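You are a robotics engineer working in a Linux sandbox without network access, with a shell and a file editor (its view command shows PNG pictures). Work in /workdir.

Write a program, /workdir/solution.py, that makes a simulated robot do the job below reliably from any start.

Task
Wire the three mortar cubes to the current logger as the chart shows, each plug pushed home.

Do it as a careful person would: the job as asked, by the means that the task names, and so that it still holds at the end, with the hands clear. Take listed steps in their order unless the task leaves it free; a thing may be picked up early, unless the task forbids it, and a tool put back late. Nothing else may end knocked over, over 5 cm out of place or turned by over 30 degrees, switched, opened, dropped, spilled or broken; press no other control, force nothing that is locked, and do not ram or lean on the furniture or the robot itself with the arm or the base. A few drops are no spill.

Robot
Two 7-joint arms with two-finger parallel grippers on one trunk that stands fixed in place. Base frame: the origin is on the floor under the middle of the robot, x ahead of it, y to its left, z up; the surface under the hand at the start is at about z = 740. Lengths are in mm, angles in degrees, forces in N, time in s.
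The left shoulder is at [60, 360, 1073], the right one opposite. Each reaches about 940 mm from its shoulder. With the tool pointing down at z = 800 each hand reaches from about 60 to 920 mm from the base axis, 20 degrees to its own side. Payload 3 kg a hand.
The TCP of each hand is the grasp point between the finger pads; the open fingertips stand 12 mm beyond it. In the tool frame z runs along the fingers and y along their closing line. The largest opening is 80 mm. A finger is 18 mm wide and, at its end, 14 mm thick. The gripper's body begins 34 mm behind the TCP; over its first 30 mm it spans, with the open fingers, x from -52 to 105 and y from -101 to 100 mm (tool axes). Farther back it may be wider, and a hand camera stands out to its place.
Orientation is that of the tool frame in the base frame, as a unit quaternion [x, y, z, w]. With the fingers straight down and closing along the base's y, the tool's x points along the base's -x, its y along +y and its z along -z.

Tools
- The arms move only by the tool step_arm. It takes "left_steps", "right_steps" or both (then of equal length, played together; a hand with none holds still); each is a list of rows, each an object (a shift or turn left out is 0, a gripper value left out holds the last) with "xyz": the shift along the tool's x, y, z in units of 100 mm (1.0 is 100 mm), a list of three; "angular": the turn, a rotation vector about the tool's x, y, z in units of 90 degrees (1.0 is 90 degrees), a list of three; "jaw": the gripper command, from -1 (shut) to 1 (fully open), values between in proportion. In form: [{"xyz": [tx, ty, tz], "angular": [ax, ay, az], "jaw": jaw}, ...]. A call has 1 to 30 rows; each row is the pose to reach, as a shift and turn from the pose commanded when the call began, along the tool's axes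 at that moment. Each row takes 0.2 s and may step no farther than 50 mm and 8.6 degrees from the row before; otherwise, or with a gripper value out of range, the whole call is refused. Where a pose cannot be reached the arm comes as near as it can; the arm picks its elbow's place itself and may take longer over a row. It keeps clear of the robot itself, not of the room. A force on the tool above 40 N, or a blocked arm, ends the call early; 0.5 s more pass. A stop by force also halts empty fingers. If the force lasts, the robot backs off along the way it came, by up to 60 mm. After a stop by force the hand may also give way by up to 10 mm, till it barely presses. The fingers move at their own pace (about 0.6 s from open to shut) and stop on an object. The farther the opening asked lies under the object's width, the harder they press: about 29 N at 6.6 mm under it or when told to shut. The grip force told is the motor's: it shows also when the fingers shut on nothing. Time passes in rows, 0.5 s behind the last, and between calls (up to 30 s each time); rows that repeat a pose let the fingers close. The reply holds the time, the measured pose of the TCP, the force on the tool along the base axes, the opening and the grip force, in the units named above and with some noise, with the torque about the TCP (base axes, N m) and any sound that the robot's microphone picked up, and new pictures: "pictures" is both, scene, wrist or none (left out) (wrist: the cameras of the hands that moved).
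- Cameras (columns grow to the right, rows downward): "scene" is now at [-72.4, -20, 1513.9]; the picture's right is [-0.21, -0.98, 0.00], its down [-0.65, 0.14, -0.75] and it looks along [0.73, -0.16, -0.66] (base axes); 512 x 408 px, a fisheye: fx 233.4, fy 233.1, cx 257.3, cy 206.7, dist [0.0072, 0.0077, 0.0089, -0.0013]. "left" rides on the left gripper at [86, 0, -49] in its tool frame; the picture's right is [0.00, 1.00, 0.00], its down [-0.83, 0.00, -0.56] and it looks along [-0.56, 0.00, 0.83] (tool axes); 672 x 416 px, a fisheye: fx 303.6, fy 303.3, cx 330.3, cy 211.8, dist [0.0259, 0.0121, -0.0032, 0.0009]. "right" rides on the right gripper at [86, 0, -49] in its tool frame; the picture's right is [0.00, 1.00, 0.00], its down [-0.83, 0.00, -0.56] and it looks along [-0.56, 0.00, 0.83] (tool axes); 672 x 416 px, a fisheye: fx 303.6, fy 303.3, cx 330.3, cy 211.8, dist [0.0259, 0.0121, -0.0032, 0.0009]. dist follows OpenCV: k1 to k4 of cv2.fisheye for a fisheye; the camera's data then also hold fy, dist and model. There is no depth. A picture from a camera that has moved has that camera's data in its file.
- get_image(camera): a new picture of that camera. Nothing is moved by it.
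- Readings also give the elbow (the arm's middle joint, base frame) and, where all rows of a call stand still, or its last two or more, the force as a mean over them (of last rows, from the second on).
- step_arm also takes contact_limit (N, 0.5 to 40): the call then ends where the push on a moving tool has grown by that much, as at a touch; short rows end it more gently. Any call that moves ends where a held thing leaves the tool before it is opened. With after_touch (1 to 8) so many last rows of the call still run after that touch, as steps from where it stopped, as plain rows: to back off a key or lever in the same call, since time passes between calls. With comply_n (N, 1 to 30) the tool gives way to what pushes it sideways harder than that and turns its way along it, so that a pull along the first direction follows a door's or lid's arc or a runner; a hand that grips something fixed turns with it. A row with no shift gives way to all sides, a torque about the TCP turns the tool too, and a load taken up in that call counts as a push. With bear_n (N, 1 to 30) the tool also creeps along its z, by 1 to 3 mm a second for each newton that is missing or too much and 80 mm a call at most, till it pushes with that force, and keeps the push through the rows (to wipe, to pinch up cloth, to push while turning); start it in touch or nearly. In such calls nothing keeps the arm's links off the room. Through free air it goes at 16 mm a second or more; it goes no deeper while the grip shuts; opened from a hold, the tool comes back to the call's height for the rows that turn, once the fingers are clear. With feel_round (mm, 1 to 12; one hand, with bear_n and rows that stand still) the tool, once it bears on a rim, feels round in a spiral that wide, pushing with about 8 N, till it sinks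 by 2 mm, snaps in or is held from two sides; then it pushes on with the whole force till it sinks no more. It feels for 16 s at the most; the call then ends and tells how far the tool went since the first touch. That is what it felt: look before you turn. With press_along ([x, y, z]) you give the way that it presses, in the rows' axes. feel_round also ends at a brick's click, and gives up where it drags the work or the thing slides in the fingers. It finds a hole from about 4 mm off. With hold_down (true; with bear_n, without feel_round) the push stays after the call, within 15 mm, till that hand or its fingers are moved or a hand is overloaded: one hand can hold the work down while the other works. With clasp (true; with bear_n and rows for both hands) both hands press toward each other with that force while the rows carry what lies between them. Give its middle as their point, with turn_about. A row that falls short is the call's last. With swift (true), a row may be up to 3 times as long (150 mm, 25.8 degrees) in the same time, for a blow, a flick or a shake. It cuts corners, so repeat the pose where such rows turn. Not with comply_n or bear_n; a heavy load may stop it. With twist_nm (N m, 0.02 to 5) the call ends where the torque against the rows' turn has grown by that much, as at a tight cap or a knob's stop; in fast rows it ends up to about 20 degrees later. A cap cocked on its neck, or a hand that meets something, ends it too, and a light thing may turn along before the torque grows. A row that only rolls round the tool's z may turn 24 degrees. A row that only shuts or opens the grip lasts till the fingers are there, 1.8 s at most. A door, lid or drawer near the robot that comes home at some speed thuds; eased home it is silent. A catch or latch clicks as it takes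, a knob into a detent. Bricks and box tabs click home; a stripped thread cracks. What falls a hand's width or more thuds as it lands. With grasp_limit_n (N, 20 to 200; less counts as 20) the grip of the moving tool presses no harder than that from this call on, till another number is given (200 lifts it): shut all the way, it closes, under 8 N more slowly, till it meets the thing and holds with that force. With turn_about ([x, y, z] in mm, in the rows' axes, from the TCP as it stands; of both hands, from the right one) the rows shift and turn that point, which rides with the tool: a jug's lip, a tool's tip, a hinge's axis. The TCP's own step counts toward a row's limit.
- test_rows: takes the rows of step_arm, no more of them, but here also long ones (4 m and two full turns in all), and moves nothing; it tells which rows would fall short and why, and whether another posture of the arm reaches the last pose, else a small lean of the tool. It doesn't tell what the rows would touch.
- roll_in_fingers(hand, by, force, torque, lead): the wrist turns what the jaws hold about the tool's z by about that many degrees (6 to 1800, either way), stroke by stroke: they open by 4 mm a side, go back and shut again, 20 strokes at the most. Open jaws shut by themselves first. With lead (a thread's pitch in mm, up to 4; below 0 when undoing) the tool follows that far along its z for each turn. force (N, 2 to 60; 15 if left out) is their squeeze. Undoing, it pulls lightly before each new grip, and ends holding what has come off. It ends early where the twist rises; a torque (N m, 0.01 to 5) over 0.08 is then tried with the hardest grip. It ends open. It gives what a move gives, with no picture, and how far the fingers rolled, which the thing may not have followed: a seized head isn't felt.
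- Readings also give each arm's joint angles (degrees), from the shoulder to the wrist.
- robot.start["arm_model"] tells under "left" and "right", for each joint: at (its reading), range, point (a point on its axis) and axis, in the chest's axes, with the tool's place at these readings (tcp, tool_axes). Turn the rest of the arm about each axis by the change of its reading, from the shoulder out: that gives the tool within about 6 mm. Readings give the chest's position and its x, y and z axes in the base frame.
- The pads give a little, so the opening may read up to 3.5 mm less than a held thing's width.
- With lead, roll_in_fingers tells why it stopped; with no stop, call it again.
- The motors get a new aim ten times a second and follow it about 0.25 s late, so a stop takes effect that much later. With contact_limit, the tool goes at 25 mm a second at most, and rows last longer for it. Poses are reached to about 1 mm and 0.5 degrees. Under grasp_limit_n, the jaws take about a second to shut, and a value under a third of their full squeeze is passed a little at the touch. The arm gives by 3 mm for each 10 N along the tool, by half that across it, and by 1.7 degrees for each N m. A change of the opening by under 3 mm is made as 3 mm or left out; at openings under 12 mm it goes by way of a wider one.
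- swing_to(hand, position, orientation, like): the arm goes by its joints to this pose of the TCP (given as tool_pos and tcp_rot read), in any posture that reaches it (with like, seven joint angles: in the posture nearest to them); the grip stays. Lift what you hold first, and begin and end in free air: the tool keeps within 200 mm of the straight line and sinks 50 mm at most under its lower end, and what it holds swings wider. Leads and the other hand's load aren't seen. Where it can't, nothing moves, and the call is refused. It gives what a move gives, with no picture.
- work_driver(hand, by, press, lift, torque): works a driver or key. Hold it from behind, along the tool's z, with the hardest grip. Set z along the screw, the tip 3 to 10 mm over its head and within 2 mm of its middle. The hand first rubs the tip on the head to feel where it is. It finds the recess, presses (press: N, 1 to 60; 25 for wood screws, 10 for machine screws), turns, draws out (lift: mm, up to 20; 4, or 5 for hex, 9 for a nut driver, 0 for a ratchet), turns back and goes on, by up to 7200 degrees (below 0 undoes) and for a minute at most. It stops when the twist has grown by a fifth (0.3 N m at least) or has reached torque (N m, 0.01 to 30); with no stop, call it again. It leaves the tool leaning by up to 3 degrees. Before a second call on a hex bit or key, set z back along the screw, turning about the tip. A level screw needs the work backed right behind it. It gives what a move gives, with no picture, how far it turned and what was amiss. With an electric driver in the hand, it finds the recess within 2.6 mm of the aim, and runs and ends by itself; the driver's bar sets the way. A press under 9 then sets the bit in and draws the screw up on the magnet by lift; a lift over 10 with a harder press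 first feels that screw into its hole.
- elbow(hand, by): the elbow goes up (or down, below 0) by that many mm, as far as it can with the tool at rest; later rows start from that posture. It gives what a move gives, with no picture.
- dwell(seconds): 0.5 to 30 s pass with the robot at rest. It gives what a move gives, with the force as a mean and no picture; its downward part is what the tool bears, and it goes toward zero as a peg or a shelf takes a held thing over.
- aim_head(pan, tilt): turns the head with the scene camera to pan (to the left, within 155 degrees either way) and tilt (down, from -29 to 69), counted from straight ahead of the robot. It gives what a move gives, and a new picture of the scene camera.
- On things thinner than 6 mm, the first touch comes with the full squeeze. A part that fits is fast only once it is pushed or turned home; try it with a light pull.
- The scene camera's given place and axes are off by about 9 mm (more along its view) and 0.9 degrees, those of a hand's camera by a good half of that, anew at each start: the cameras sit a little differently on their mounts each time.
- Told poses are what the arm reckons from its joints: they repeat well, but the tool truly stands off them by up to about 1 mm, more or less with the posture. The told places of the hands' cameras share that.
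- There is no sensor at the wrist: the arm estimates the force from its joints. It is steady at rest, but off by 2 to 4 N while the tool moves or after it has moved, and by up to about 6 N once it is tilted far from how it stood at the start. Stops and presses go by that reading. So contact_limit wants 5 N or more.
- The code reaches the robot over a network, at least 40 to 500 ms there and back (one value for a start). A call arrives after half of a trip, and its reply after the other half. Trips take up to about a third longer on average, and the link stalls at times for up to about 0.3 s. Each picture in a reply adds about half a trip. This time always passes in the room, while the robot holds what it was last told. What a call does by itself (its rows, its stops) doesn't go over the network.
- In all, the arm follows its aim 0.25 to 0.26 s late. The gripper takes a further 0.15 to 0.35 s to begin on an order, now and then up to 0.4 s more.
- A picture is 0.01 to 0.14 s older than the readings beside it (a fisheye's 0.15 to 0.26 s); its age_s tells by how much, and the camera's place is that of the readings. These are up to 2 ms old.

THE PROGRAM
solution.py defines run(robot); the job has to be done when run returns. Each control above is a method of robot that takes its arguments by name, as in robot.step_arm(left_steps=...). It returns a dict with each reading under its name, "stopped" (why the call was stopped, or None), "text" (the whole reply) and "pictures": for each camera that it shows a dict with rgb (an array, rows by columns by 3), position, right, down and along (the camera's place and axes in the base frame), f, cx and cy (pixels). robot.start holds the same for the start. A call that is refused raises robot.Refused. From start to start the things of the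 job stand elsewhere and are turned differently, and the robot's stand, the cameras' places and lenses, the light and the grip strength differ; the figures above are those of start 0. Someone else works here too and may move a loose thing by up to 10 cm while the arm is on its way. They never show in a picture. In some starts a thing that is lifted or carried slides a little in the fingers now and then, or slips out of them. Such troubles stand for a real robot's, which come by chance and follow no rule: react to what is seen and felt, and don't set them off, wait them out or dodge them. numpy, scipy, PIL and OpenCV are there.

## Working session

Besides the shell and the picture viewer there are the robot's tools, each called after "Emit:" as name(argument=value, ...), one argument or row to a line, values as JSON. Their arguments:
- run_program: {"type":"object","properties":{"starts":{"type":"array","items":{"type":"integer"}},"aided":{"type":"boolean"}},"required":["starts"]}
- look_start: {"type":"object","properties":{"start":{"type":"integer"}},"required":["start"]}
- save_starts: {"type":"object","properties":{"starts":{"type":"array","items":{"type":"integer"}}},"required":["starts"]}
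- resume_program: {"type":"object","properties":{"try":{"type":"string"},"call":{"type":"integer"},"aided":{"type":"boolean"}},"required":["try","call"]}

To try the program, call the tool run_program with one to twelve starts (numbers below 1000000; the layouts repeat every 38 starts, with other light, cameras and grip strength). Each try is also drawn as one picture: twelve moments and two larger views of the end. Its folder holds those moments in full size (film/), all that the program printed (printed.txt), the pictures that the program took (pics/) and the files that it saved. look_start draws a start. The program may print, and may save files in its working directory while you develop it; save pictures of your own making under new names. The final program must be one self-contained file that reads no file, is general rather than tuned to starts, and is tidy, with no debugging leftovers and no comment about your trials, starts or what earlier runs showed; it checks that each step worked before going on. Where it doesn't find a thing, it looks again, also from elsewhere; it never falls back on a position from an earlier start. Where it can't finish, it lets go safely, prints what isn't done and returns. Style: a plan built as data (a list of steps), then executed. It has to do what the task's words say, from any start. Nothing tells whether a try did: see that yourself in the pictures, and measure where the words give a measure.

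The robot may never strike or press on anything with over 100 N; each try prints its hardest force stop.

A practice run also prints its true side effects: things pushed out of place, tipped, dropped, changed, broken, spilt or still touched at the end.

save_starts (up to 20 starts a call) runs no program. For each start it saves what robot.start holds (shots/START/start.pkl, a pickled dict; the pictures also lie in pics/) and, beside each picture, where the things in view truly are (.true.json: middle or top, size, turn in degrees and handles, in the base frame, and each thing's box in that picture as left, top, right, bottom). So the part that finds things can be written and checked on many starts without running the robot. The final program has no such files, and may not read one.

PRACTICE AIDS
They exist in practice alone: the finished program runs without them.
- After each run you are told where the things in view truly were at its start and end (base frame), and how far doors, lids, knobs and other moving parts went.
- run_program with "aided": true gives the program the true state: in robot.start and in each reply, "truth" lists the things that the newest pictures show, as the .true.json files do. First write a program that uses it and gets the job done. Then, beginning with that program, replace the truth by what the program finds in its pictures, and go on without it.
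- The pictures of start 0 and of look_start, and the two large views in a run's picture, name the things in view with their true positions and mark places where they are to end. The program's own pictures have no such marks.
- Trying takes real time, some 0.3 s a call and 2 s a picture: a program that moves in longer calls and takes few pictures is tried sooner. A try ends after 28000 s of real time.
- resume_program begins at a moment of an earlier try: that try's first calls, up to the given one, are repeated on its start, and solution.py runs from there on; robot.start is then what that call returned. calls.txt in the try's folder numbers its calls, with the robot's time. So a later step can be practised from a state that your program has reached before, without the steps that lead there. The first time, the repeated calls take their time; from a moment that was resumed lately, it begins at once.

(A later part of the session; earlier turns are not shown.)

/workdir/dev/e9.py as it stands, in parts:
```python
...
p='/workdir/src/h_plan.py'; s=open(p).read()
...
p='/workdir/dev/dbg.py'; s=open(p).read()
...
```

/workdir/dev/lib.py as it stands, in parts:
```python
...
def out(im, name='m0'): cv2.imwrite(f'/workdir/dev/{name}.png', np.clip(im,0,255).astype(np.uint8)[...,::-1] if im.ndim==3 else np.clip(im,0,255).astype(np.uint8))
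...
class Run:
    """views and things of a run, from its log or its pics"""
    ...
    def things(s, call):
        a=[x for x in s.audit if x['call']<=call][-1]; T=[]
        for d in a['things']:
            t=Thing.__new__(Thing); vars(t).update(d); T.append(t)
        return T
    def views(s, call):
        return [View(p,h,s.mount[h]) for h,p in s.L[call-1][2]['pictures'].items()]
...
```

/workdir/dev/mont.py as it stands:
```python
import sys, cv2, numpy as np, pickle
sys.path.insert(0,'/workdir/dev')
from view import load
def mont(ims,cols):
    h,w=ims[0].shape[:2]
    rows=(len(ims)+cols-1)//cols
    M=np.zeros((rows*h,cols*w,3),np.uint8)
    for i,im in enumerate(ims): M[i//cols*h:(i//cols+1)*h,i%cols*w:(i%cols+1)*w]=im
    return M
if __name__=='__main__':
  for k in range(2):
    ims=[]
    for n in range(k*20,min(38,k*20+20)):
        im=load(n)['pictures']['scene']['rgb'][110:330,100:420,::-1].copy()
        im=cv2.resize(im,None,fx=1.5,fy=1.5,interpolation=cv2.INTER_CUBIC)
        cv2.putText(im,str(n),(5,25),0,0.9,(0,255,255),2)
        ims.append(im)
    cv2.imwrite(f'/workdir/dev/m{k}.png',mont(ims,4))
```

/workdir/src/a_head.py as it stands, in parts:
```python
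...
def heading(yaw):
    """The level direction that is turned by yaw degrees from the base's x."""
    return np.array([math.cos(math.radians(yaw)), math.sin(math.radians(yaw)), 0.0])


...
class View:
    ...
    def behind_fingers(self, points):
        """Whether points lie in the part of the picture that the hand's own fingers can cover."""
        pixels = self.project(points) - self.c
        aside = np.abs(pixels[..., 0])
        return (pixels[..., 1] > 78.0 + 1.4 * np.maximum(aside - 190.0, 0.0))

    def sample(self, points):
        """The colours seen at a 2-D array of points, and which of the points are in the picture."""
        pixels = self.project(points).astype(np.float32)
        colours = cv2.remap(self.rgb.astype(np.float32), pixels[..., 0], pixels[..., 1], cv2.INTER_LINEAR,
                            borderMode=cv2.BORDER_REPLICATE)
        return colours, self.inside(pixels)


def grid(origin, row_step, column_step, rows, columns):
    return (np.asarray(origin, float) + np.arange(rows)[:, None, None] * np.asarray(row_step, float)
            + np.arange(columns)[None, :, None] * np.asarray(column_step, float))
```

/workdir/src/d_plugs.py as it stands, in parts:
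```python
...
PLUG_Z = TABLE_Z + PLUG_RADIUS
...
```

```bash
cd /workdir; cat src/c_sockets.py; cat dev/sum.py dev/sv.py dev/calls.py dev/lib.py; ls runs | tail -30
```

```text
# ---------------------------------------------------------------- sockets

RING_EDGES = (2.2, 4.3, 8.0)    # radii of a socket's hole and of its coloured ring
PAIR_GAP = 44.0                 # from a red socket to its black neighbour
SOCKET_HEIGHTS = (40.0, 60.0)   # above the table: of the logger, of a cube
LABEL = (55.0, 0.0, 40.0)       # of the white label on a cube: behind, left of and above the middle of its sockets
LABEL_HALF = 18.0


def ring_pattern(radius, blur):
    hole, inner, outer = (0.5 + 0.5 * np.tanh((radius - edge) / blur) for edge in RING_EDGES)
    return hole - inner + outer


def fit_ring(view, centre, yaw=0.0):
    """Fits a socket's ring near a point of an upright face; gives its place, colour and the fit's quality."""
    reach = RING_EDGES[2] + 2.5
    across = heading(yaw + 90)
    corners = view.project([centre + reach * (a * across + b * UP) for a in (-1, 1) for b in (-1, 1)])
    if not view.inside(corners).all():
        return None
    (x0, y0), (x1, y1) = corners.min(0).astype(int), corners.max(0).astype(int) + 1
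    pixels = np.stack(np.meshgrid(np.arange(x0, x1 + 1), np.arange(y0, y1 + 1)), -1).reshape(-1, 2)
    pixels = pixels[np.linalg.norm(view.meet(pixels, centre, heading(yaw)) - centre, axis=1) < reach]
    if len(pixels) < 60:
        return None
    colours = view.rgb[pixels[:, 1], pixels[:, 0]].astype(float)
    rays = view.ray(pixels)

    def radii(p):
        middle, normal = centre + p[0] * across + p[1] * UP, heading(yaw + 10 * p[3])
        hits = view.position + rays * (((middle - view.position) @ normal) / (rays @ normal))[:, None]
        return np.linalg.norm(hits - middle, axis=1) / p[2]

    shade = colours[:, 1] - colours[:, 1].mean()
    shade /= shade.std() + 1e-6

    def misfit(p):
        pattern = ring_pattern(radii(p), 0.2 + abs(p[4]))
        pattern = (pattern - pattern.mean()) / (pattern.std() + 1e-6)
        return np.append(pattern - shade, 0.3 * p[3])

    fit = optimize.least_squares(misfit, [0, 0, 1, 0, 0.6], max_nfev=15, xtol=1e-3, ftol=1e-3)
    radius = radii(fit.x)
    band, around = colours[(radius > 5.0) & (radius < 7.3)], colours[radius > 8.8]
    if min(len(band), len(around)) < 5 or not 0.7 < fit.x[2] < 1.4:
        return None
    tint = np.median(band, 0) / np.maximum(np.median(around, 0), 1)
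    middle = centre + fit.x[0] * across + fit.x[1] * UP
    return {"view": view, "pixel": view.project(middle), "red": tint[0] > tint[1] + 0.2,
            "place": view.position + (middle - view.position) / fit.x[2],
            "quality": 1 - np.mean(fit.fun[:-1] ** 2) / 2 if tint[1] < 0.75 else 0.0}


def find_rings(view):
    """All socket rings in a view, sought on upright planes at a series of distances."""
    template = ring_pattern(np.hypot(*np.mgrid[-10:11, -10:11]), 0.9).astype(np.float32)
    found = []
    for distance in 90.0 * 1.13 ** np.arange(15):
        half = int(1.2 * distance)
        origin = np.array([view.position[0] + distance, view.position[1] + half, TABLE_Z + 95])
        points = grid(origin, -UP, (0, -1, 0), 85, 2 * half)
        colours, seen = view.sample(points)
        score = cv2.matchTemplate(np.ascontiguousarray(colours[..., 1]), template, cv2.TM_CCOEFF_NORMED)
        peaks = (score > 0.55) & (score == ndimage.maximum_filter(score, 11)) & seen[10:-10, 10:-10]
        found += [(score[r, c], points[r + 10, c + 10]) for r, c in zip(*np.nonzero(peaks))]
    rings, tried = [], []
    for _, centre in sorted(found, key=lambda item: -item[0])[:80]:
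        pixel = view.project(centre)
        if all(np.linalg.norm(pixel - other) > 5 for other in tried):
            tried.append(pixel)
            ring = fit_ring(view, centre)
            if ring and ring["quality"] > 0.8:
                rings.append(ring)
    return rings


def ring_pairs(rings):
    """Red rings with their black neighbours, placed by the gap between them and by their being level."""
    pairs = []
    for red, black in itertools.product([r for r in rings if r["red"]], [r for r in rings if not r["red"]]):
        gap = red["place"] - black["place"]
        if abs(gap[1] - PAIR_GAP) < 24 and abs(gap[0]) < 45 and abs(gap[2]) < 24:
            view = red["view"]
            rays = view.ray([red["pixel"], black["pixel"]])
            spots = rays / -rays[:, 2:]
            places = view.position + spots * PAIR_GAP / np.linalg.norm(spots[0] - spots[1])
            if 22 < places[0, 2] - TABLE_Z < 78 and abs(wrap(yaw_of(places[0] - places[1]) - 90)) < 55:
                pairs.append({"rings": (red, black), "places": places})
    return pairs


def pair_groups(views):
    """The sightings of each pair of sockets, from left to right, with the nearest sighting first."""
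    pairs = [pair for view in views for pair in ring_pairs(view.rings)]
    groups = []
    for pair in sorted(pairs, key=lambda p: np.linalg.norm(p["places"][0] - p["rings"][0]["view"].position)):
        near = [g for g in groups if (np.abs((g[0]["places"] - pair["places"]).mean(0)) < (45, 35, 30)).all()]
        if near:
            near[0].append(pair)
        else:
            groups.append([pair])
    return sorted(groups, key=lambda group: -group[0]["places"][0, 1])


def adjust(tracks, places, mounts, height_spread):
    """Fits the rings' places and both cameras' seats to all sightings; each view may be off a little."""
    views = list({id(ring["view"]): ring["view"] for track in tracks for ring in track}.values())
    seen = [[(i, ring["pixel"]) for i, track in enumerate(tracks) for ring in track if ring["view"] is view]
            for view in views]
    seen = [(np.array([i for i, _ in some]), np.array([pixel for _, pixel in some])) for some in seen]
    seat_spread = np.array([4.0] * 3 + [0.007] * 3)
    view_spread = np.array([0.25] * 3 + [0.0006] * 3)
    size = 3 * len(tracks)

    def misfit(x):
        points, seats, slips = x[:size].reshape(-1, 3), x[size:size + 12].reshape(2, 6), x[size + 12:].reshape(-1, 6)
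        errors = []
        for view, (numbers, pixels), slip in zip(views, seen, slips):
            view.seat(seats[HANDS.index(view.hand)] * seat_spread + slip * view_spread)
            error = (view.project(points[numbers]) - pixels) / 0.2
            errors.append((error / (1 + np.sum(error ** 2, 1, keepdims=True) / 9) ** 0.25).ravel())
        return np.concatenate(errors + [x[size:], (points[:, 2] - places[:, 2]) / height_spread])

    start = np.concatenate([np.ravel(places)] + [mounts[hand] / seat_spread for hand in HANDS]
                           + [np.zeros(6 * len(views))])
    x = optimize.least_squares(misfit, start, max_nfev=25, ftol=1e-4).x
    misfit(x)
    return x[:size].reshape(-1, 3), dict(zip(HANDS, x[size:size + 12].reshape(2, 6) * seat_spread))


def fit_label(view, place, yaws, reach, cell):
    """The best fit of a cube's square label near a place: its quality, middle and yaw."""
    span = np.arange(-LABEL_HALF - 5, LABEL_HALF + 5.1, cell)
    radius = np.maximum(*np.abs(np.meshgrid(span, span))).astype(np.float32)
    template, border = np.tanh(LABEL_HALF - radius), (radius > LABEL_HALF - 4.5).astype(np.float32)
    size, half, fits = len(span) + 2 * int(reach / cell), len(span) // 2, []
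    for yaw in yaws:
        ahead, left = cell * heading(yaw), cell * heading(yaw + 90)
        points = grid(place - (size // 2) * (ahead + left), ahead, left, size, size)
        colours, seen = view.sample(points)
        score = cv2.matchTemplate(np.ascontiguousarray(colours[..., 1]), template, cv2.TM_CCOEFF_NORMED, mask=border)
        score = np.nan_to_num(score, posinf=0.0) * seen[half:-half, half:-half]
        row, column = np.unravel_index(np.argmax(score), score.shape)
        fits.append((float(score[row, column]), points[row + half, column + half], yaw))
    return max(fits, key=lambda fit: fit[0])


class Thing:
    """A cube or the logger, known by its row of sockets: red, black, red and so on from the left."""

    def __init__(self, places):
        self.middle = places.mean(0)
        self.yaw = yaw_of(places[0] - places[-1]) - 90
        self.offsets = (places - self.middle) @ heading(self.yaw + 90)
        self.plugged = [False] * len(places)
        self.is_logger = len(places) > 2
        self.name = "the logger" if self.is_logger else "a cube"
        self.channels = ()          # the names of the logger's pairs of sockets
        self.backed = False         # whether it has been pushed against the rail

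    def point(self, depth, left, up=0.0):
        return self.middle + depth * heading(self.yaw) + left * heading(self.yaw + 90) + up * UP

    def socket(self, index):
        return self.point(0.0, self.offsets[index])

    def socket_name(self, index):
        return f"channel {self.channels[index // 2]} of the logger" if self.is_logger else self.name

    def blocks(self):
        """The room that the thing and its plugs take: (near, far, right, left, top) about its face."""
        cube = [(0, 25, -41, 41, 95), (25, 125, -50, 50, 100), (60, 100, -36, 36, 130)]
        body = [(0, 120, -144, 144, 80)] if self.is_logger else cube
        top = self.middle[2] - TABLE_Z + PLUG_RADIUS
        return body + [(-45, 0, left - 6, left + 6, top) for left, used in zip(self.offsets, self.plugged) if used]

    def hulls(self):
        """The corners of what hides the table from a camera."""
        return [np.array([self.point(a, b, TABLE_Z + c - self.middle[2]) for a in (near - 2, far + 300 * (near >= 0))
                          for b in (right - 1, left + 1) for c in (0 if near >= 0 else top - 12, top)])
                for near, far, right, left, top in self.blocks()]

    def gap(self, points):
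        """How far points, or the nearest of them, stay from the thing."""
        depth, side = (points - self.middle) @ heading(self.yaw), (points - self.middle) @ heading(self.yaw + 90)
        return min(np.max([near - depth, depth - far, right - side, side - left, points[..., 2] - TABLE_Z - top], 0).min()
                   for near, far, right, left, top in self.blocks())

    def ring_shows(self, views, index):
        return any(np.linalg.norm(view.project(self.socket(index)) - ring["pixel"]) < 6 for view in views for ring in view.rings)

    def shows(self, views):
        """Whether the views show most of the free sockets, or a cube's label, where they are thought to be."""
        return 2 * sum(self.ring_shows(views, i) for i in self.free()) >= len(self.free()) or not self.is_logger and any(
            fit_label(view, self.point(*LABEL), [self.yaw], 4, 1.0)[0] > 0.64 for view in views)

    def locate(self, views, others, reach, plugs=()):
        """Finds the thing again by its free sockets and by the plugs in it, within reach of where it was.

        Gives the sockets that were seen."""
        taken = [other.socket(i) for other in others for i in range(len(other.offsets))]
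        spots = [(plug["socket"], (plug["colour"] == "red", True), 1e-6) for plug in plugs]
        for view in views:
            for ring in view.rings:
                spot = view.meet(ring["pixel"], self.middle, UP)
                ratio = np.linalg.norm(spot - view.position) / np.linalg.norm(ring["place"] - view.position)
                if abs(ratio - 1) < 0.14 and all(np.linalg.norm(view.project(p) - ring["pixel"]) > 6 for p in taken):
                    spots.append((spot, (ring["red"], False), np.linalg.norm(spot - view.position) ** -2))
        kinds = [(i % 2 == 0, used) for i, used in enumerate(self.plugged)]
        best, least = [], 0.0
        for (anchor, kind, _), i, turn in itertools.product(spots, range(len(kinds)), np.arange(-36, 37, 2.0)):
            across = heading(self.yaw + turn + 90)
            middle = anchor - self.offsets[i] * across
            moved = np.linalg.norm(middle - self.middle)
            if kind == kinds[i] and moved < reach:
                hits = [(j, spot, weight) for j in range(len(kinds)) for spot, other, weight in spots
                        if other == kinds[j] and np.linalg.norm(spot - middle - self.offsets[j] * across) < 5.0]
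                cost = moved / 150 + abs(turn) / 90 - len({hit[0] for hit in hits})
                if cost < least:
                    best, least = hits, cost
        if best:
            numbers, places, weights = (np.array(column) for column in zip(*best))
            centre, offset = np.average(places, 0, weights), np.average(self.offsets[numbers], 0, weights)
            if len(set(numbers)) > 1:
                self.yaw = yaw_of((weights * (self.offsets[numbers] - offset)) @ (places - centre)) - 90
            self.middle = centre - offset * heading(self.yaw + 90)
        return {hit[0] for hit in best}

    def square_up(self, view, anchor=None):
        """Takes a cube's turn from the label on its top, about the socket that was seen; gives whether it showed."""
        _, place, yaw = fit_label(view, self.point(*LABEL), self.yaw + np.arange(-42, 43, 7.0), 40, 46 / 30)
        quality, place, yaw = fit_label(view, place, yaw + np.arange(-6, 7.0), 3, 0.5)
        pivot, (depth, left, up) = place, LABEL
        if anchor is not None:
            pivot, depth, left, up = self.socket(anchor), 0.0, self.offsets[anchor], 0.0
            quality *= abs(np.linalg.norm(place - pivot) - np.linalg.norm(self.point(*LABEL) - pivot)) < 4
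            yaw = yaw_of(place - pivot) + math.degrees(math.atan2(left, LABEL[0]))
        note("  label", self.name, round(quality, 2), round(yaw, 1), "was", round(self.yaw, 1))
        if quality > 0.62:
            self.yaw = yaw
            self.middle = self.middle + pivot - self.point(depth, left, up)
        return quality > 0.62

    def free(self):
        return {i for i, used in enumerate(self.plugged) if not used}
# one line for each attempt at a plug: python3 sum.py RUN...
import sys,re
for run in sys.argv[1:]:
    print('==',run); line=''
    for l in open(f'/workdir/runs/{run}/notes.txt'):
        w=l.split()
        if not w: continue
        if w[0]=='plug':
            m=re.match(r'plug (\w+) (\d+) \[\s*(\S+)\s+(\S+)\s*\] (\S+) seen (\w+) -> (.*) (\d) t (\S+) call (\d+)',l)
            if line: print(line)
            line=f"{float(m[9]):.0f}s c{m[10]} {m[1][0]}{m[2]}>{'L' if 'log' in m[7] else m[7][-1]}{m[8]} ({float(m[3]):.0f},{float(m[4]):.0f},{m[5]}){'' if m[6]=='True' else ' UNSEEN'}"
        elif w[0]=='choice': line+=f" {w[1]}/{w[2][0]} {w[6]}"
        elif w[0]=='touch' and not 9<float(w[-1])<11.7: line+=f" touch{w[1]} w{w[-1]}"
        elif w[0]=='lay': line+=' lay'
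        elif w[0]=='held': line+=f' h{float(w[1]):.0f}/{float(w[2]):.0f}'
        elif w[0]=='sought': line+=' seek'
        elif w[0]=='check': line+=''
        elif w[0]=='tug': line+='.'
        elif w[0]=='feel': line+=' F'+re.search(r'\[\s*(-?\d+)',l)[1]+('!' if 'snap' in l else '')
        elif w[0]=='shove': line+=' S'+re.search(r'\[\s*(-?\d+)',l)[1]+('!' if 'snap True' in l else '')+('' if 'backed True' in l else 'u')
        elif w[0]=='latch': line+=' L'+('!' if 'snap True' in l else '')
        elif w[0]=='refound': line+=' r'
        elif w[0]=='SETBACK': line+=' <'+' '.join(w[1:-2])[:38]+'>'
    print(line)
# show logged views: python3 sv.py RUN COLS ZOOM x0,y0,x1,y1 CALLh ...
from lib import *
run,cols,z=sys.argv[1],int(sys.argv[2]),float(sys.argv[3]); a=sys.argv[4:]
crop=[int(v) for v in a.pop(0).split(',')] if ',' in a[0] else [0,0,672,416]
L=load(run)
ims=[]
for k in a:
    h={'l':'left','r':'right'}.get(k[-1]); i=int(k.rstrip('lr'))-1
    P=L[i][2]['pictures']; im=np.ascontiguousarray(P[h or list(P)[0]]['rgb'][::-1,::-1][crop[1]:crop[3],crop[0]:crop[2]])
    im=cv2.resize(im,None,fx=z,fy=z,interpolation=cv2.INTER_CUBIC); cv2.putText(im,k,(5,16),0,0.55,(255,255,0),1); ims.append(im)
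out(mont(ims,cols))
import sys,pickle,numpy as np
from lib import *
run=sys.argv[1]; L=load(run)
def line(i):
    n,kw,r=L[i]
    hs=[h for h in HANDS if h+'_steps' in kw]
    o={k:v for k,v in kw.items() if not k.endswith('_steps') and k not in('press_along','pictures')}
    s=f"{i+1} t={r.get('t')} {o if o else ''} "
    for h in hs:
        s+=f"{h[0]}[{len(kw[h+'_steps'])}] {np.array(r[h+'_tool_pos'])} {angles_of(Rotation.from_quat(r[h+'_tcp_rot']).as_matrix())} F{np.array(r[h+'_contact_force'])} w{r[h+'_gripper_width']} "
    extra=[l[:170] for l in r['text'].split('\n') if not l.startswith(('left_','right_','chest','head','t:','left joints','right joints','stops so','picture'))]
    return s+(' '.join(extra))
if len(sys.argv)>2:
    for i in range(int(sys.argv[2])-1,min(int(sys.argv[3]),len(L))): print(line(i))
else:
    for i,(n,kw,r) in enumerate(L):
        t=r['text']
        if (r.get('stopped') and 'as much as was asked' not in r['stopped'] and 'feel_round' not in kw) or 'short' in t or ('heard' in r and 'feel_round' not in kw): print(line(i))
import glob, pickle, sys, time, os
for f in sorted(glob.glob('/workdir/src/*.py')):
    exec(compile(open(f).read(), f, 'exec'))
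np.set_printoptions(precision=1, suppress=True, linewidth=170)
sys.path.insert(0,'/workdir/dev')
from mont import mont
def logviews(run):
    L = pickle.load(open(f'/workdir/runs/{run}/log.pkl','rb'))
    return [View(p, h) for n,kw,r in L for h,p in r.get('pictures',{}).items() if h!='scene']
def out(im, name='m0'): cv2.imwrite(f'/workdir/dev/{name}.png', np.clip(im,0,255).astype(np.uint8)[...,::-1] if im.ndim==3 else np.clip(im,0,255).astype(np.uint8))
def load(run):
    p=f'/workdir/runs/{run}/'
    if os.path.exists(p+'log.pkl'): return pickle.load(open(p+'log.pkl','rb'))
    f=open(p+'log.stream','rb'); L=[]
    try:
        while True: L.append(pickle.load(f))
    except Exception: pass
    return L
def note(*a): pass
import json
class Run:
    """views and things of a run, from its log or its pics"""
    def __init__(s, run):
        s.run=run; s.L=load(run); s.mount,s.audit=pickle.load(open(f'/workdir/runs/{run}/audit.pkl','rb'))
    def things(s, call):
        a=[x for x in s.audit if x['call']<=call][-1]; T=[]
        for d in a['things']:
            t=Thing.__new__(Thing); vars(t).update(d); T.append(t)
        return T
    def views(s, call):
        return [View(p,h,s.mount[h]) for h,p in s.L[call-1][2]['pictures'].items()]
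    def plans(s, call):
        T=s.things(call); x=T[0].middle[0]
        return [Plan(v,(x-390,v.position[1]-330),(x+40,v.position[1]+330),[h for t in T for h in t.hulls()]) for v in s.views(call)]
017_start12
017_start13
017_start14
017_start15
017_start19
017_start2
017_start4
017_start7
018_start0
018_start11
018_start15
018_start7
019_start0
019_start15
019_start7
020_start7
021_start7
022_start7
023_start39
023_start41
023_start43
023_start44
023_start46
023_start47
023_start48
023_start54
023_start55
023_start56
023_start58
023_start59
```

```bash
cd /workdir; grep -n "" runs/023_start44/notes.txt | cut -c1-200 | sed -n 1,400p | grep -v "tug" | awk 'NR>=40 && NR<=190'
```

```text
42: choice plug right cost 0.15 trouble 0.0 tilt 10.0 yaw 94 along -4
43: hover 0.86 [-0.5  2.5  0. ] -0.5
44: touch 0.7 rise 0.0 opening 22.0 width 10.2
45: backing out
46: lined up {0, 1, 2, 3, 5} [-0.6  0.1 -0. ] 1.7 w 10.2 F [ 0.3  1.9 -0.8] side False
47: held -1.5 -0.8 call 116
48: feel 4 [13.8 -1.2  1.3] 0.4 None [12.2, 0.1, 1.2] [-1.8 -0.7  0.7] 10.2 : it sank and bears  call 118
49:  wiggle [-0.1  0.  -0.5] [ 1.  -1.4  6.4]
50: shove width 1.8 went [12.2  3.9 -1.5] of 60 snap True backed True call 124
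51: slid 4.4 home True clean True
52:plug black 7 [ 545.6 -126.7] 107 seen True -> cube C 1 t 303.5 call 131
53: inspect 0.62 off [ 3.6 -5.5  0. ] -1.0
54: choice rake left cost 0.84 trouble 0.04 tilt 20.0 yaw 0 along -18
55: rake [ 575.4 -143.8  745.5] 20.0 touch 0.0 way 60
57:plug black 7 [ 484.  -123.7] 117 seen True -> cube C 1 t 336.7 call 148
58: inspect 0.79 off [-0.1  0.3  0. ] 0.0
59: choice plug right cost 0.18 trouble 0.0 tilt 10.0 yaw 117 along -4
60: hover 0.7 [-0.   1.5  0. ] 0.0
61: touch 1.0 rise 0.0 opening 22.0 width 10.2
62: backing out
63: lined up {0, 1} [ 0.4 -0.5  0. ] -21.8 w 10.2 F [-0.8  0.5  0.6] side False
64: held 1.5 -3.7 call 161
65: feel 4 [13.3 -1.7  0.6] 0.7 None [11.6, -5.7, 1.5] [ 1.  -1.   1.7] 10.2 : it sank and bears  call 163
66:  wiggle [ 0.   0.1 -0.2] [ 1.6 -4.1 10. ]
67: shove width 1.8 went [30.6 -3.8 -0.9] of 165 snap False backed True call 169
68: slid 22.0 home False clean True
69:  label cube C 0.78 -17.4 was -21.8
70: refound cube C [ 652.4 -298.1  800. ] -17.4 moved [ 2.1 -4.7  0. ] looks 1 {0}
71:  check cube C 1 [0.1] 0.67 1 home False call 173
72: shove width 1.8 went [ 4.5 -1.9 -1. ] of 165 snap False backed True call 177
73:  latch [ 17.7 -18.   -0.6] [-0.1 -3.3 -1.3] [-22.9  -0.8   1.5] snap True None
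74:  label cube C 0.78 -9.0 was -17.4
75: refound cube C [ 655.4 -314.9  800. ] -9.0 moved [ -6. -14.   0.] looks 1 {0}
76:plug red 1 [ 511.  -215.6] 90 seen True -> cube C 0 t 421.0 call 186
77: inspect 0.98 off [0.8 0.6 0. ] -0.5
78: choice plug right cost 0.15 trouble 0.0 tilt 10.0 yaw 90 along -4
79: hover 1.0 [-0.6  1.8  0. ] 0.0
80: touch 0.8 rise 0.0 opening 22.0 width 10.2
82: lined up {0} [ 0.5 -0.3  0. ] -9.0 w 10.2 F [-0.5 -0.8  0. ] side False
83: held -1.5 -0.8 call 199
84: feel 4 [13.8 -1.1  0.4] 0.3 None [12.2, -2.1, 1.2] [-1.   1.8  0.5] 10.2 : it sank and bears  call 201
85:  wiggle [-0.1  0.  -0.5] [2.6 1.3 6.8]
86: shove width 1.9 went [ 2.7  0.9 -1.1] of 165 snap False backed True call 207
87:  latch [ 9.7 -3.5 -0.7] [ 0.4 -4.5 -1.3] [-28.4   3.    2.7] snap True None
88: slid 0.2 home True clean True
89:plug red 0 [ 474.3 -216.8] 84 seen True -> the logger 0 t 484.1 call 215
90: inspect 0.98 off [1.2 0.5 0. ] 1.0
91: choice plug right cost 0.15 trouble 0.01 tilt 10.0 yaw 86 along -4
92: hover 0.99 [0.2 2.7 0. ] 0.0
93: touch 0.8 rise 0.0 opening 22.0 width 10.2
94: lined up {0, 2, 3, 5} [7.2 2.4 0. ] 0.1 w 10.2 F [-0.2 -1.3 -0.7] side False
95: held -4.5 0.7 call 227
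96: feel 4 [13.4 -1.5  0.3] 0.7 None [11.1, -0.7, 0.9] [-0.1  0.6  0.1] 10.2 : it sank and bears  call 229
97:  wiggle [-0.1  0.  -0.2] [ 3.3 -0.9  7.6]
98: shove width 1.9 went [ 1.6  0.4 -0.9] of 30 snap False backed True call 235
99:  latch [ 9.   0.2 -0.2] [ 0.  -2.7 -1.4] [-29.4   1.3   0.6] snap True None
100: slid -0.5 home True clean True
101:plug black 8 [508.4 -48.1] -92 seen False -> cube A 1 t 562.7 call 246
102: sought [698.7 252.7 745.5] 76 -1.5 call 248
103:SETBACK a plug lies where it cannot be taken call 248
104:plug black 8 [698.7 252.7] 76 seen False -> cube A 1 t 585.9 call 254
105: sought [ 615.8 -577.9  745.5] -78 -1.5 call 256
106: choice cable right cost 1.27 trouble 0.0 tilt 4.0 yaw -64 along -21
107: draw out 30 touch 0.9 width 0.0
108:SETBACK a cable could not be pinched call 266
109:plug black 8 [ 615.8 -577.9] -78 seen False -> cube A 1 t 632.0 call 274
110: sought [ 431.7 -305.5  745.5] 104 -0.67 call 276
111: choice cable right cost 1.72 trouble 0.0 tilt 4.0 yaw 112 along -24
112: draw out 30 touch 0.7 width 2.5
113: lay down [ 475.9 -145.3  745.5] 111 1.94
114:plug black 8 [ 431.7 -305.5] 104 seen False -> cube A 1 t 692.5 call 296
115: sought [ 636.1 -260.4  745.5] 143 -1.5 call 298
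116: choice cable right cost 4.26 trouble 2.22 tilt 4.0 yaw -38 along 57
117: draw out 318 touch 4.2 width 0.0
118:SETBACK a cable could not be pinched call 306
119:plug black 8 [ 636.1 -260.4] 143 seen False -> cube A 1 t 730.8 call 314
120: sought [ 682.4 -281.1  745.5] 97 -1.5 call 316
121: choice cable right cost 6.1 trouble 3.65 tilt 4.0 yaw -49 along 3
122: draw out 342 touch 0.8 width 1.8
123: lay trail [350.9 -25.3 745.5] [ 594.6 -213.3  745.5] 3.74
127:SETBACK a cable was caught call 330
128:plug black 8 [ 682.4 -281.1] 97 seen False -> cube A 1 t 788.7 call 338
129: sought [579.3 568.3 745.5] 61 -1.5 call 340
130: choice cable left cost 3.28 trouble 0.0 tilt 4.0 yaw 75 along -21
131:SETBACK stopped in row 5 (left hand): the force on the tool passed its limit at 160 N (the readings are from after the stop); the commanded pose is now the me call 343
132:plug black 8 [579.3 568.3] 61 seen False -> cube A 1 t 821.2 call 351
133: sought [447.5 -81.1 745.5] -122 -0.37 call 353
134: choice cable left cost 4.69 trouble 0.98 tilt 4.0 yaw -94 along -150
135: draw out 158 touch 0.4 width 2.3
136: lay trail [490.9 174.7 745.5] [467.1  34.5 745.5] 2.39
138:plug black 8 [491.2  39.3] -52 seen True -> cube A 1 t 872.4 call 371
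139: inspect 0.63 off [ 0.6 -1.   0. ] -1.5
140: choice cable left cost 1.46 trouble 0.18 tilt 4.0 yaw -66 along -54
141: draw out 54 touch 10.4 width 0.0
142:SETBACK a cable could not be pinched call 381
143:plug black 9 [453.7 -57.6] -104 seen True -> the logger 3 t 898.6 call 386
144: inspect 0.29 off [-0.  -1.2  0. ] -0.5
145: sought [453.7 -56.3 745.5] -106 0.32 call 392
146: choice cable left cost 1.38 trouble 0.06 tilt 4.0 yaw -105 along -38
147: draw out 38 touch 0.3 width 2.3
148: lay down [515.9 -65.3 745.5] -105 0.78
151:plug black 9 [513.9 -63.2] -102 seen True -> the logger 3 t 955.3 call 413
152: inspect 0.71 off [ 0.2 -4.6  0. ] 0.5
153: choice cable left cost 3.13 trouble 1.91 tilt 4.0 yaw 17 along -238
154: draw out 278 touch 0.3 width 1.6
155: lay trail [410.9 274.7 745.5] [483.1  35.1 745.5] 1.87
158:plug black 9 [510.7 -64.2] -88 seen True -> the logger 3 t 1002.8 call 434
159: inspect 0.61 off [-1.5  3.3  0. ] 0.0
160: choice plug left cost 3.47 trouble 3.33 tilt 10.0 yaw -89 along -1
161: hover 0.38 [ 0.6 -0.6  0. ] 0.0
162: touch 3.6 rise 3.8 opening 22.0 width 10.4
163: backing out
164: lined up {3, 5} [-0.9 -1.9  0. ] 0.1 w 10.4 F [-1.8  0.2 -2.8] side False
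165: held -10.5 10.3 call 447
166:SETBACK a plug has turned in the fingers call 447
167: lay down [ 555.9 -107.2  745.5] 0 0.65
170:plug black 9 [ 561.2 -108.7] -16 seen True -> the logger 3 t 1060.9 call 461
171: inspect 0.68 off [1.4 2.4 0. ] -0.5
172: choice plug left cost 0.43 trouble 0.36 tilt 10.0 yaw -16 along -4
173: hover 0.72 [-0.  -0.7  0. ] -5.0
174: touch 0.2 rise 3.8 opening 22.0 width 10.3
179:SETBACK a cable was caught call 482
180:plug black 9 [ 562.9 -106.2] -21 seen True -> the logger 3 t 1113.8 call 487
181: inspect 0.32 off [0.1 0.4 0. ] -1.5
182: choice cable left cost 1.52 trouble 0.25 tilt 4.0 yaw -64 along -59
183: draw out 62 touch 0.0 width 2.2
184: lay down [ 495.9 -187.2  745.5] -65 1.16
187:plug black 9 [ 506.6 -177. ] -24 seen True -> the logger 3 t 1163.2 call 511
188: inspect 0.64 off [1.3 0.  0. ] -1.5
189: choice plug right cost 0.63 trouble 0.55 tilt 10.0 yaw -26 along -7
190: hover 0.76 [-1.8  0.9  0. ] 4.0
191: touch 3.9 rise 3.8 opening 22.0 width 10.2
192: backing out
193: lined up {2, 3, 5} [ 0.3  1.8 -0. ] -0.1 w 10.2 F [-0.6 -0.2 -1.1] side False
194: held -3.0 1.2 call 524
195: feel 4 [17.4 -2.1  0.7] 0.4 snap [6.0, -1.3, 1.0] [-0.3 -0.6 -1. ] 10.0 : it sank and bears  call 526
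196: slid -3.1 home True clean True
197:plug red 2 [419.3  44.8] -78 seen True -> cube A 0 t 1221.2 call 533
198: inspect 0.97 off [ 0.3 -0.2  0. ] -0.5
199: choice cable left cost 1.6 trouble 0.31 tilt 4.0 yaw -79 along -70
200: draw out 70 touch 0.1 width 4.0
201: lay down [395.9 -25.4 745.5] -79 0.83
202:plug red 2 [370.4 -25.5] -92 seen True -> cube A 0 t 1267.3 call 552
203: inspect 0.98 off [-0.  -0.3  0. ] -1.5
204: choice plug left cost 0.15 trouble 0.0 tilt 10.0 yaw -94 along -4
205: hover 0.98 [-1.2  0.1  0. ] 0.0
206: touch 0.4 rise 0.0 opening 22.0 width 10.2
210: lined up {0, 1} [ 0.8  0.8 -0. ] 17.1 w 10.2 F [-0.9 -0.9 -1.7] side True
211: held 31.5 -20.7 call 569
212:SETBACK a plug has turned in the fingers call 569
213: lay down [555.9 274.6 745.5] 17 0.07
```

```bash
cd /workdir/dev; cat > scanview.py <<'EOF'
# plans of a scan with the ends marked: python3 scanview.py RUN CALL...
from lib import *
R=Run(sys.argv[1]); ims=[]
for c in map(int,sys.argv[2:]):
    a=min(R.audit,key=lambda x:abs(x['call']-c)); c=a['call']
    T=R.things(c); x,y=T[0].middle[:2]
    vs=R.views(c); lo=np.array([x-440,y-520]); hi=np.array([x+80,y+520])
    P=grid((*lo,PLUG_Z),(1,0,0),(0,1,0),520,1040)
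    im=np.zeros((520,1040,3),np.float32); best=np.full((520,1040),1e9)
    for v in vs:
        rgb,seen=v.sample(P); d=np.linalg.norm(P-v.position,axis=-1)+1e4*(~seen)+1e3*v.behind_fingers(P)
        m=d<best; im[m]=rgb[m]; best[m]=d[m]
    im=np.ascontiguousarray(im[::-1,::-1])
    f=lambda p:(int(1039-(p[1]-lo[1])),int(519-(p[0]-lo[0])))
    for i,e in enumerate(a['ends']):
        if e['socket']: continue
        col=(0,255,0) if e['seen'] else (255,0,255)
        cv2.arrowedLine(im,f(e['place']),f(e['place']+30*heading(e['yaw'])),col,1); cv2.putText(im,str(i),f(e['place']+38*heading(e['yaw'])),0,0.45,col,1)
    for yy in range(-500,501,100): cv2.putText(im,str(yy),(f((0,yy))[0]-12,515),0,0.35,(255,255,0),1)
    for xx in range(300,801,100): cv2.putText(im,str(xx),(0,f((xx,0))[1]+4),0,0.35,(255,255,0),1)
    cv2.putText(im,f'c{c}',(40,16),0,0.55,(255,255,0),1); ims.append(im)
out(mont(ims,1))
EOF
python3 scanview.py 023_start44 20 246
```

```text
(no output)
```

View /workdir/dev/m0.png

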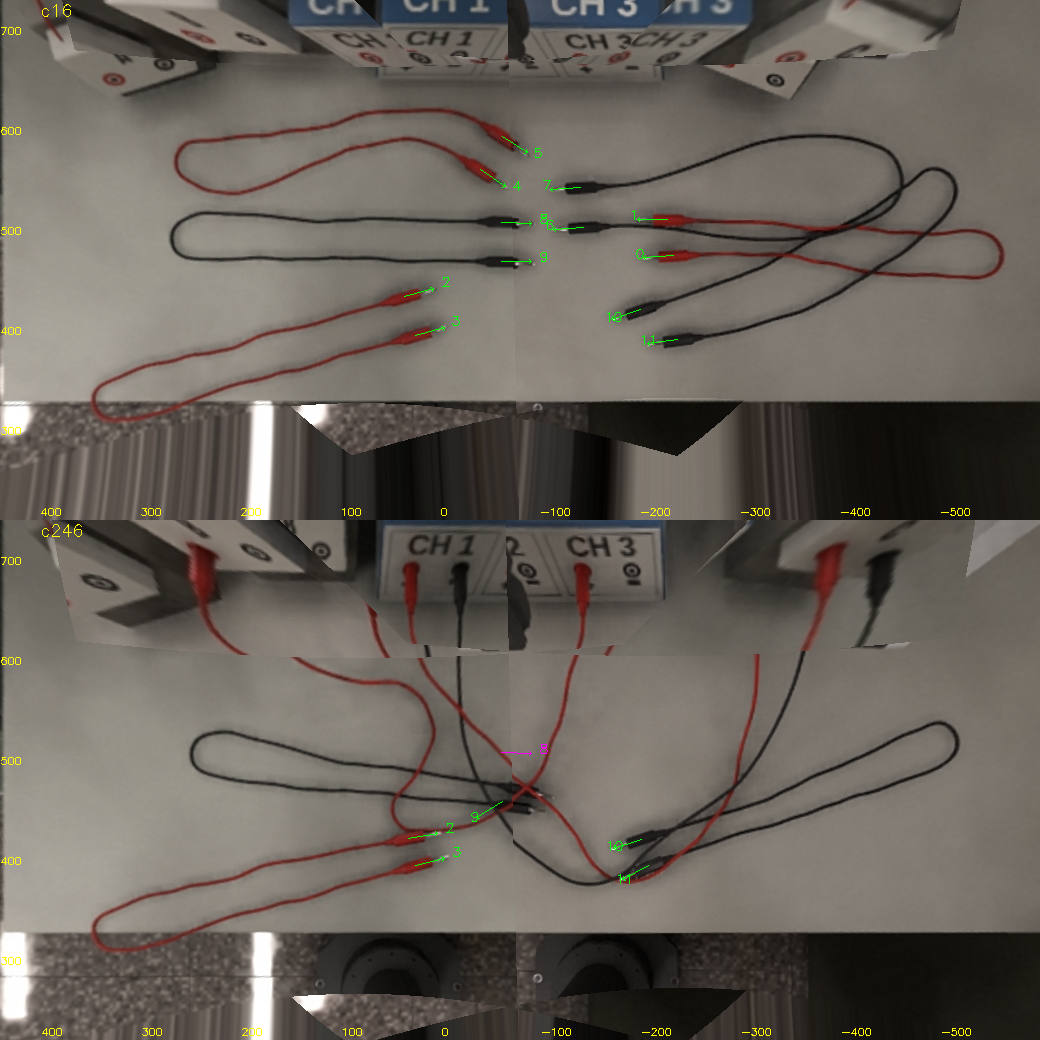

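```bash
cd /workdir/dev; python3 sum.py 023_start58; python3 calls.py 023_start44 341 344 | cut -c1-330
```

```text
== 023_start58
37s c16 r4>L4 (600,86,-74) rake/l 0.04
61s c29 r4>L4 (568,80,-88) plug/l 0.0 h2/-1 F12 S33! r
135s c60 r5>B0 (647,79,-126) rake/l 0.11
162s c73 r5>B0 (586,84,-146) rake/l 0.04
187s c86 r5>B0 (588,85,-147) move/l 0.0 lay
237s c106 r5>B0 (482,-40,-144) plug/l 0.0 h6/-3 F43 r S7 L! r
321s c140 b6>L1 (593,-157,100) plug/r 0.05 h-2/0 F14 S8!
384s c167 b7>C1 (643,-143,80) rake/r 0.06..
412s c182 b7>C1 (584,-136,94) plug/r 0.51 h0/-0 F15 S51! r
484s c213 b9>L5 (564,-30,96) plug/r 0.0 h0/-1 F16 S5!
544s c241 b8>B1 (523,-18,90) plug/r 0.59 h-4/2 F13 S2 L!
611s c269 r2>C0 (540,-88,92) move/r 0.19 lay
659s c288 r2>C0 (586,-71,94) plug/r 0.27 h8/-4 F11 r S10 L! r
737s c321 r3>L0 (510,-88,101) plug/r 0.05......... <a cable was caught>
803s c350 r3>L0 (508,-88,101) cable/r 0.0 lay
848s c369 r3>L0 (547,-64,102) plug/r 0.03 lay r <the logger was not where it had been s>
905s c394 r3>L0 (611,103,8) plug/l 0.0 h28/-17 <a plug has turned in the fingers> lay
970s c421 r3>L0 (583,-55,74) rake/l 0.36
1003s c437 r3>L0 (517,-43,74) plug/r 0.52. h3/-1 F14! S2
1066s c463 b10>A1 (507,22,-94) plug/l 0.44.... <a cable was caught>
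1142s c489 b10>A1 (513,13,-92) cable/l 0.0 lay
1186s c508 b10>A1 (564,-74,-62) plug/l 0.0 h-3/0 F7 S7 L L!
1261s c537 b11>L3 (456,35,-90) plug/l 0.0 h-14/7 <a plug has turned in the fingers> lay
1325s c563 b11>L3 (587,-106,-32) plug/l 0.0 h-4/1 F19!
1376s c584 r0>A0 (445,110,-132) move/r 0.65 <stopped in row 14 (right hand): the he>
1415s c602 r0>A0 (445,109,-132) UNSEEN seek rake/l 0.44 r
1454s c618 r0>A0 (648,-90,-10) seek <a plug lies where it cannot be taken>
1487s c632 r0>A0 (650,-207,-118) UNSEEN seek <a plug lies where it cannot be taken>
1509s c640 r0>A0 (669,-200,-116) UNSEEN seek <a plug lies where it cannot be taken>
1530s c648 r0>A0 (692,-183,-108) UNSEEN seek <a plug lies where it cannot be taken>
1551s c656 r0>A0 (701,-206,-103) UNSEEN seek <a plug lies where it cannot be taken>
1572s c664 r0>A0 (686,-214,-108) UNSEEN seek <a plug lies where it cannot be taken>
1592s c672 r1>L2 (417,131,-162) UNSEEN seek cable/l 0.12 <stopped in row 3 (left hand): the forc> <cube A was not found again> <cube A was not found again> <cube A was not found again> <cube A was not found again> <cube A was not found again> <cube A was not found again> <cube A was not found again>
1828s c770 r0>A0 (708,-179,-86) UNSEEN seek cable/l 1.66 lay... <a cable was caught>
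1881s c794 r0>A0 (659,-157,-53) UNSEEN seek cable/l 2.03 lay... <a cable was caught>
1932s c818 r0>A0 (646,-173,-54) UNSEEN seek cable/l 2.22 lay... <a cable was caught>
1985s c844 r0>A0 (653,136,56) UNSEEN seek cable/l 2.15 lay... <a cable was caught>
2036s c868 r0>A0 (671,-223,-49) UNSEEN seek cable/l 1.66 lay... <a cable was caught>
2087s c892 r0>A0 (650,-172,-57) UNSEEN seek cable/l 1.72 lay... <a cable was caught>
2144s c918 r0>A0 (676,-160,-47) UNSEEN seek cable/l 1.91 lay
2191s c938 r0>A0 (615,-24,-33) plug/l 0.12 <a plug was not where it had been seen> r
2216s c948 r1>L2 (522,12,-78) plug/l 0.72 h21/-12 <a plug has turned in the fingers> lay r
2277s c974 r1>L2 (552,100,-30) cable/l 0.0 lay r
2326s c995 r1>L2 (553,111,-21) seek plug/l 1.45 <a plug was not where it had been seen> r
2348s c1005 r1>L2 (641,94,0) plug/r 0.66 <a plug was not where it had been seen> r
2374s c1017 r1>L2 (640,94,1) plug/l 0.65 <a plug was not where it had been seen> r
2393s c1026 r1>L2 (641,95,0) plug/l 0.66 <a plug was not where it had been seen> r
2413s c1035 r1>L2 (641,94,2) plug/l 0.66 <a plug was not where it had been seen> r
2431s c1044 r1>L2 (641,94,1) plug/l 1.93 <a plug was not where it had been seen> r
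2449s c1053 r0>A0 (644,125,-50) seek cable/l 0.98 <stopped in row 7 (left hand): the forc> r
2475s c1065 r0>A0 (638,86,20) seek cable/l 1.78 lay... <a cable was caught> r
2532s c1091 r0>A0 (651,133,49) UNSEEN seek cable/l 0.98 <stopped in row 8 (left hand): the forc> r <cube A was not found again> r <cube A was not found again>
341 t=798.6 {'hand': 'right', 'position': [390.0, -400.0, 1060.0], 'orientation': [0.0, 1.0, 0.0, 0.0], 'like': [-6.911227119024681, 0.0, 0.0, 120.0, 0.0, 60.0, -6.911227119024688]} 
342 t=801.0 {'hand': 'left', 'position': [570.7214691524532, 548.3939978216326, 970.0], 'orientation': [-0.608390587994356, 0.7928700508720165, 0.021245467484299764, 0.027687632283411978], 'like': [-20.247916469336666, 0.0, 0.0, 120.0, 0.0, 60.0, np.float64(54.75208353066393)]} 
343 t=802.7  l[5] [571.3 548.4 827.6] [75.   3.6 -0. ] F[-0.3 -3.1  0.1] w15.0 stopped in row 5 (left hand): the force on the tool passed its limit at 160 N (the readings are from after the stop); the commanded pose is now the measured one
344 t=803.6  l[2] [571.  548.  904.1] [75.   3.7 -0.1] F[ 0.2 -2.  -3.9] w15.3 
```

```bash
cd /workdir/dev; python3 calls.py 023_start58 | cut -c1-300 | grep -v "snap" | head -40; ls ../runs/023_start58 ../runs/023_start58/film; cp ../runs/023_start58/*.png /tmp/ 2>/dev/null
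```

```text
529 t=1245.9 {'bear_n': 29.0, 'comply_n': 1.0} l[12] [666.2 302.3 805.6] [0.2 7.2 0.1] F[-3.  -0.2  5.1] w0.2 stopped in row 6 (left hand): the force on the tool passed its limit at 56 N (the readings are from after the stop); the commanded pose is now the measured one
594 t=1395.6  r[20] [435.3 100.9 758.4] [78.4 10.1 -0.1] F[ 1.  -1.9  0.3] w9.7 stopped in row 14 (right hand): the held thing left the tool; the commanded pose is now the measured one
597 t=1400.5 {'hand': 'right', 'position': [566.9265415775743, -172.61574478347603, 1000.0], 'orientation': [0.0, 0.9876883405951378, 0.0, -0.15643446504023087], 'like': [20.296662698455155, 0.0, 0.0, 120.0, 0.0, 60.0, 20.296662698455155]} heard: thud
607 t=1428.3 {'contact_limit': 5.0} l[11] [ 640.  -165.5  796.4] [-0.7 30.6  2. ] F[ 0.1 -1.5  2.3] w8.6 stopped in row 1 (left hand): the force on the tool passed its limit at 41 N (the readings are from after the stop); the commanded pose is now the measured one
678 t=1606.1  l[3] [566.1 174.4 793. ] [46.8  6.5 -0.7] F[ 1.7 -0.5  2.3] w14.7 stopped in row 3 (left hand): the force on the tool passed its limit at 86 N (the readings are from after the stop); the commanded pose is now the measured one
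995 t=2325.9  l[7] [569.   43.3 915.4] [ 0.   5.  -0.1] F[1.7 1.5 2. ] w79.9 heard: thud
1056 t=2457.0  l[7] [570.5 203.6 854.3] [-2.   3.9  0.3] F[-2.4  1.1  1.3] w15.4 stopped in row 7 (left hand): the force on the tool passed its limit at 125 N (the readings are from after the stop); the commanded pose is now the measured one
1093 t=2537.6  l[8] [576.  203.6 855. ] [-20.6   3.8   0.2] F[-3.  -0.2  5.9] w14.5 stopped in row 8 (left hand): the force on the tool passed its limit at 164 N (the readings are from after the stop); the commanded pose is now the measured one
../runs/023_start58:
audit.pkl
calls.txt
film
film.png
held_119.pkl
held_152.pkl
held_196.pkl
held_226.pkl
held_253.pkl
held_300.pkl
held_409.pkl
held_41.pkl
held_450.pkl
held_520.pkl
held_551.pkl
held_575.pkl
held_960.pkl
log.stream
notes.txt
pics
printed.txt
solution.py

../runs/023_start58/film:
00_0s.png
01_52s.png
02_131s.png
03_212s.png
04_422s.png
05_655s.png
06_897s.png
07_1104s.png
08_1515s.png
09_1866s.png
10_2419s.png
11_2601s.png
```

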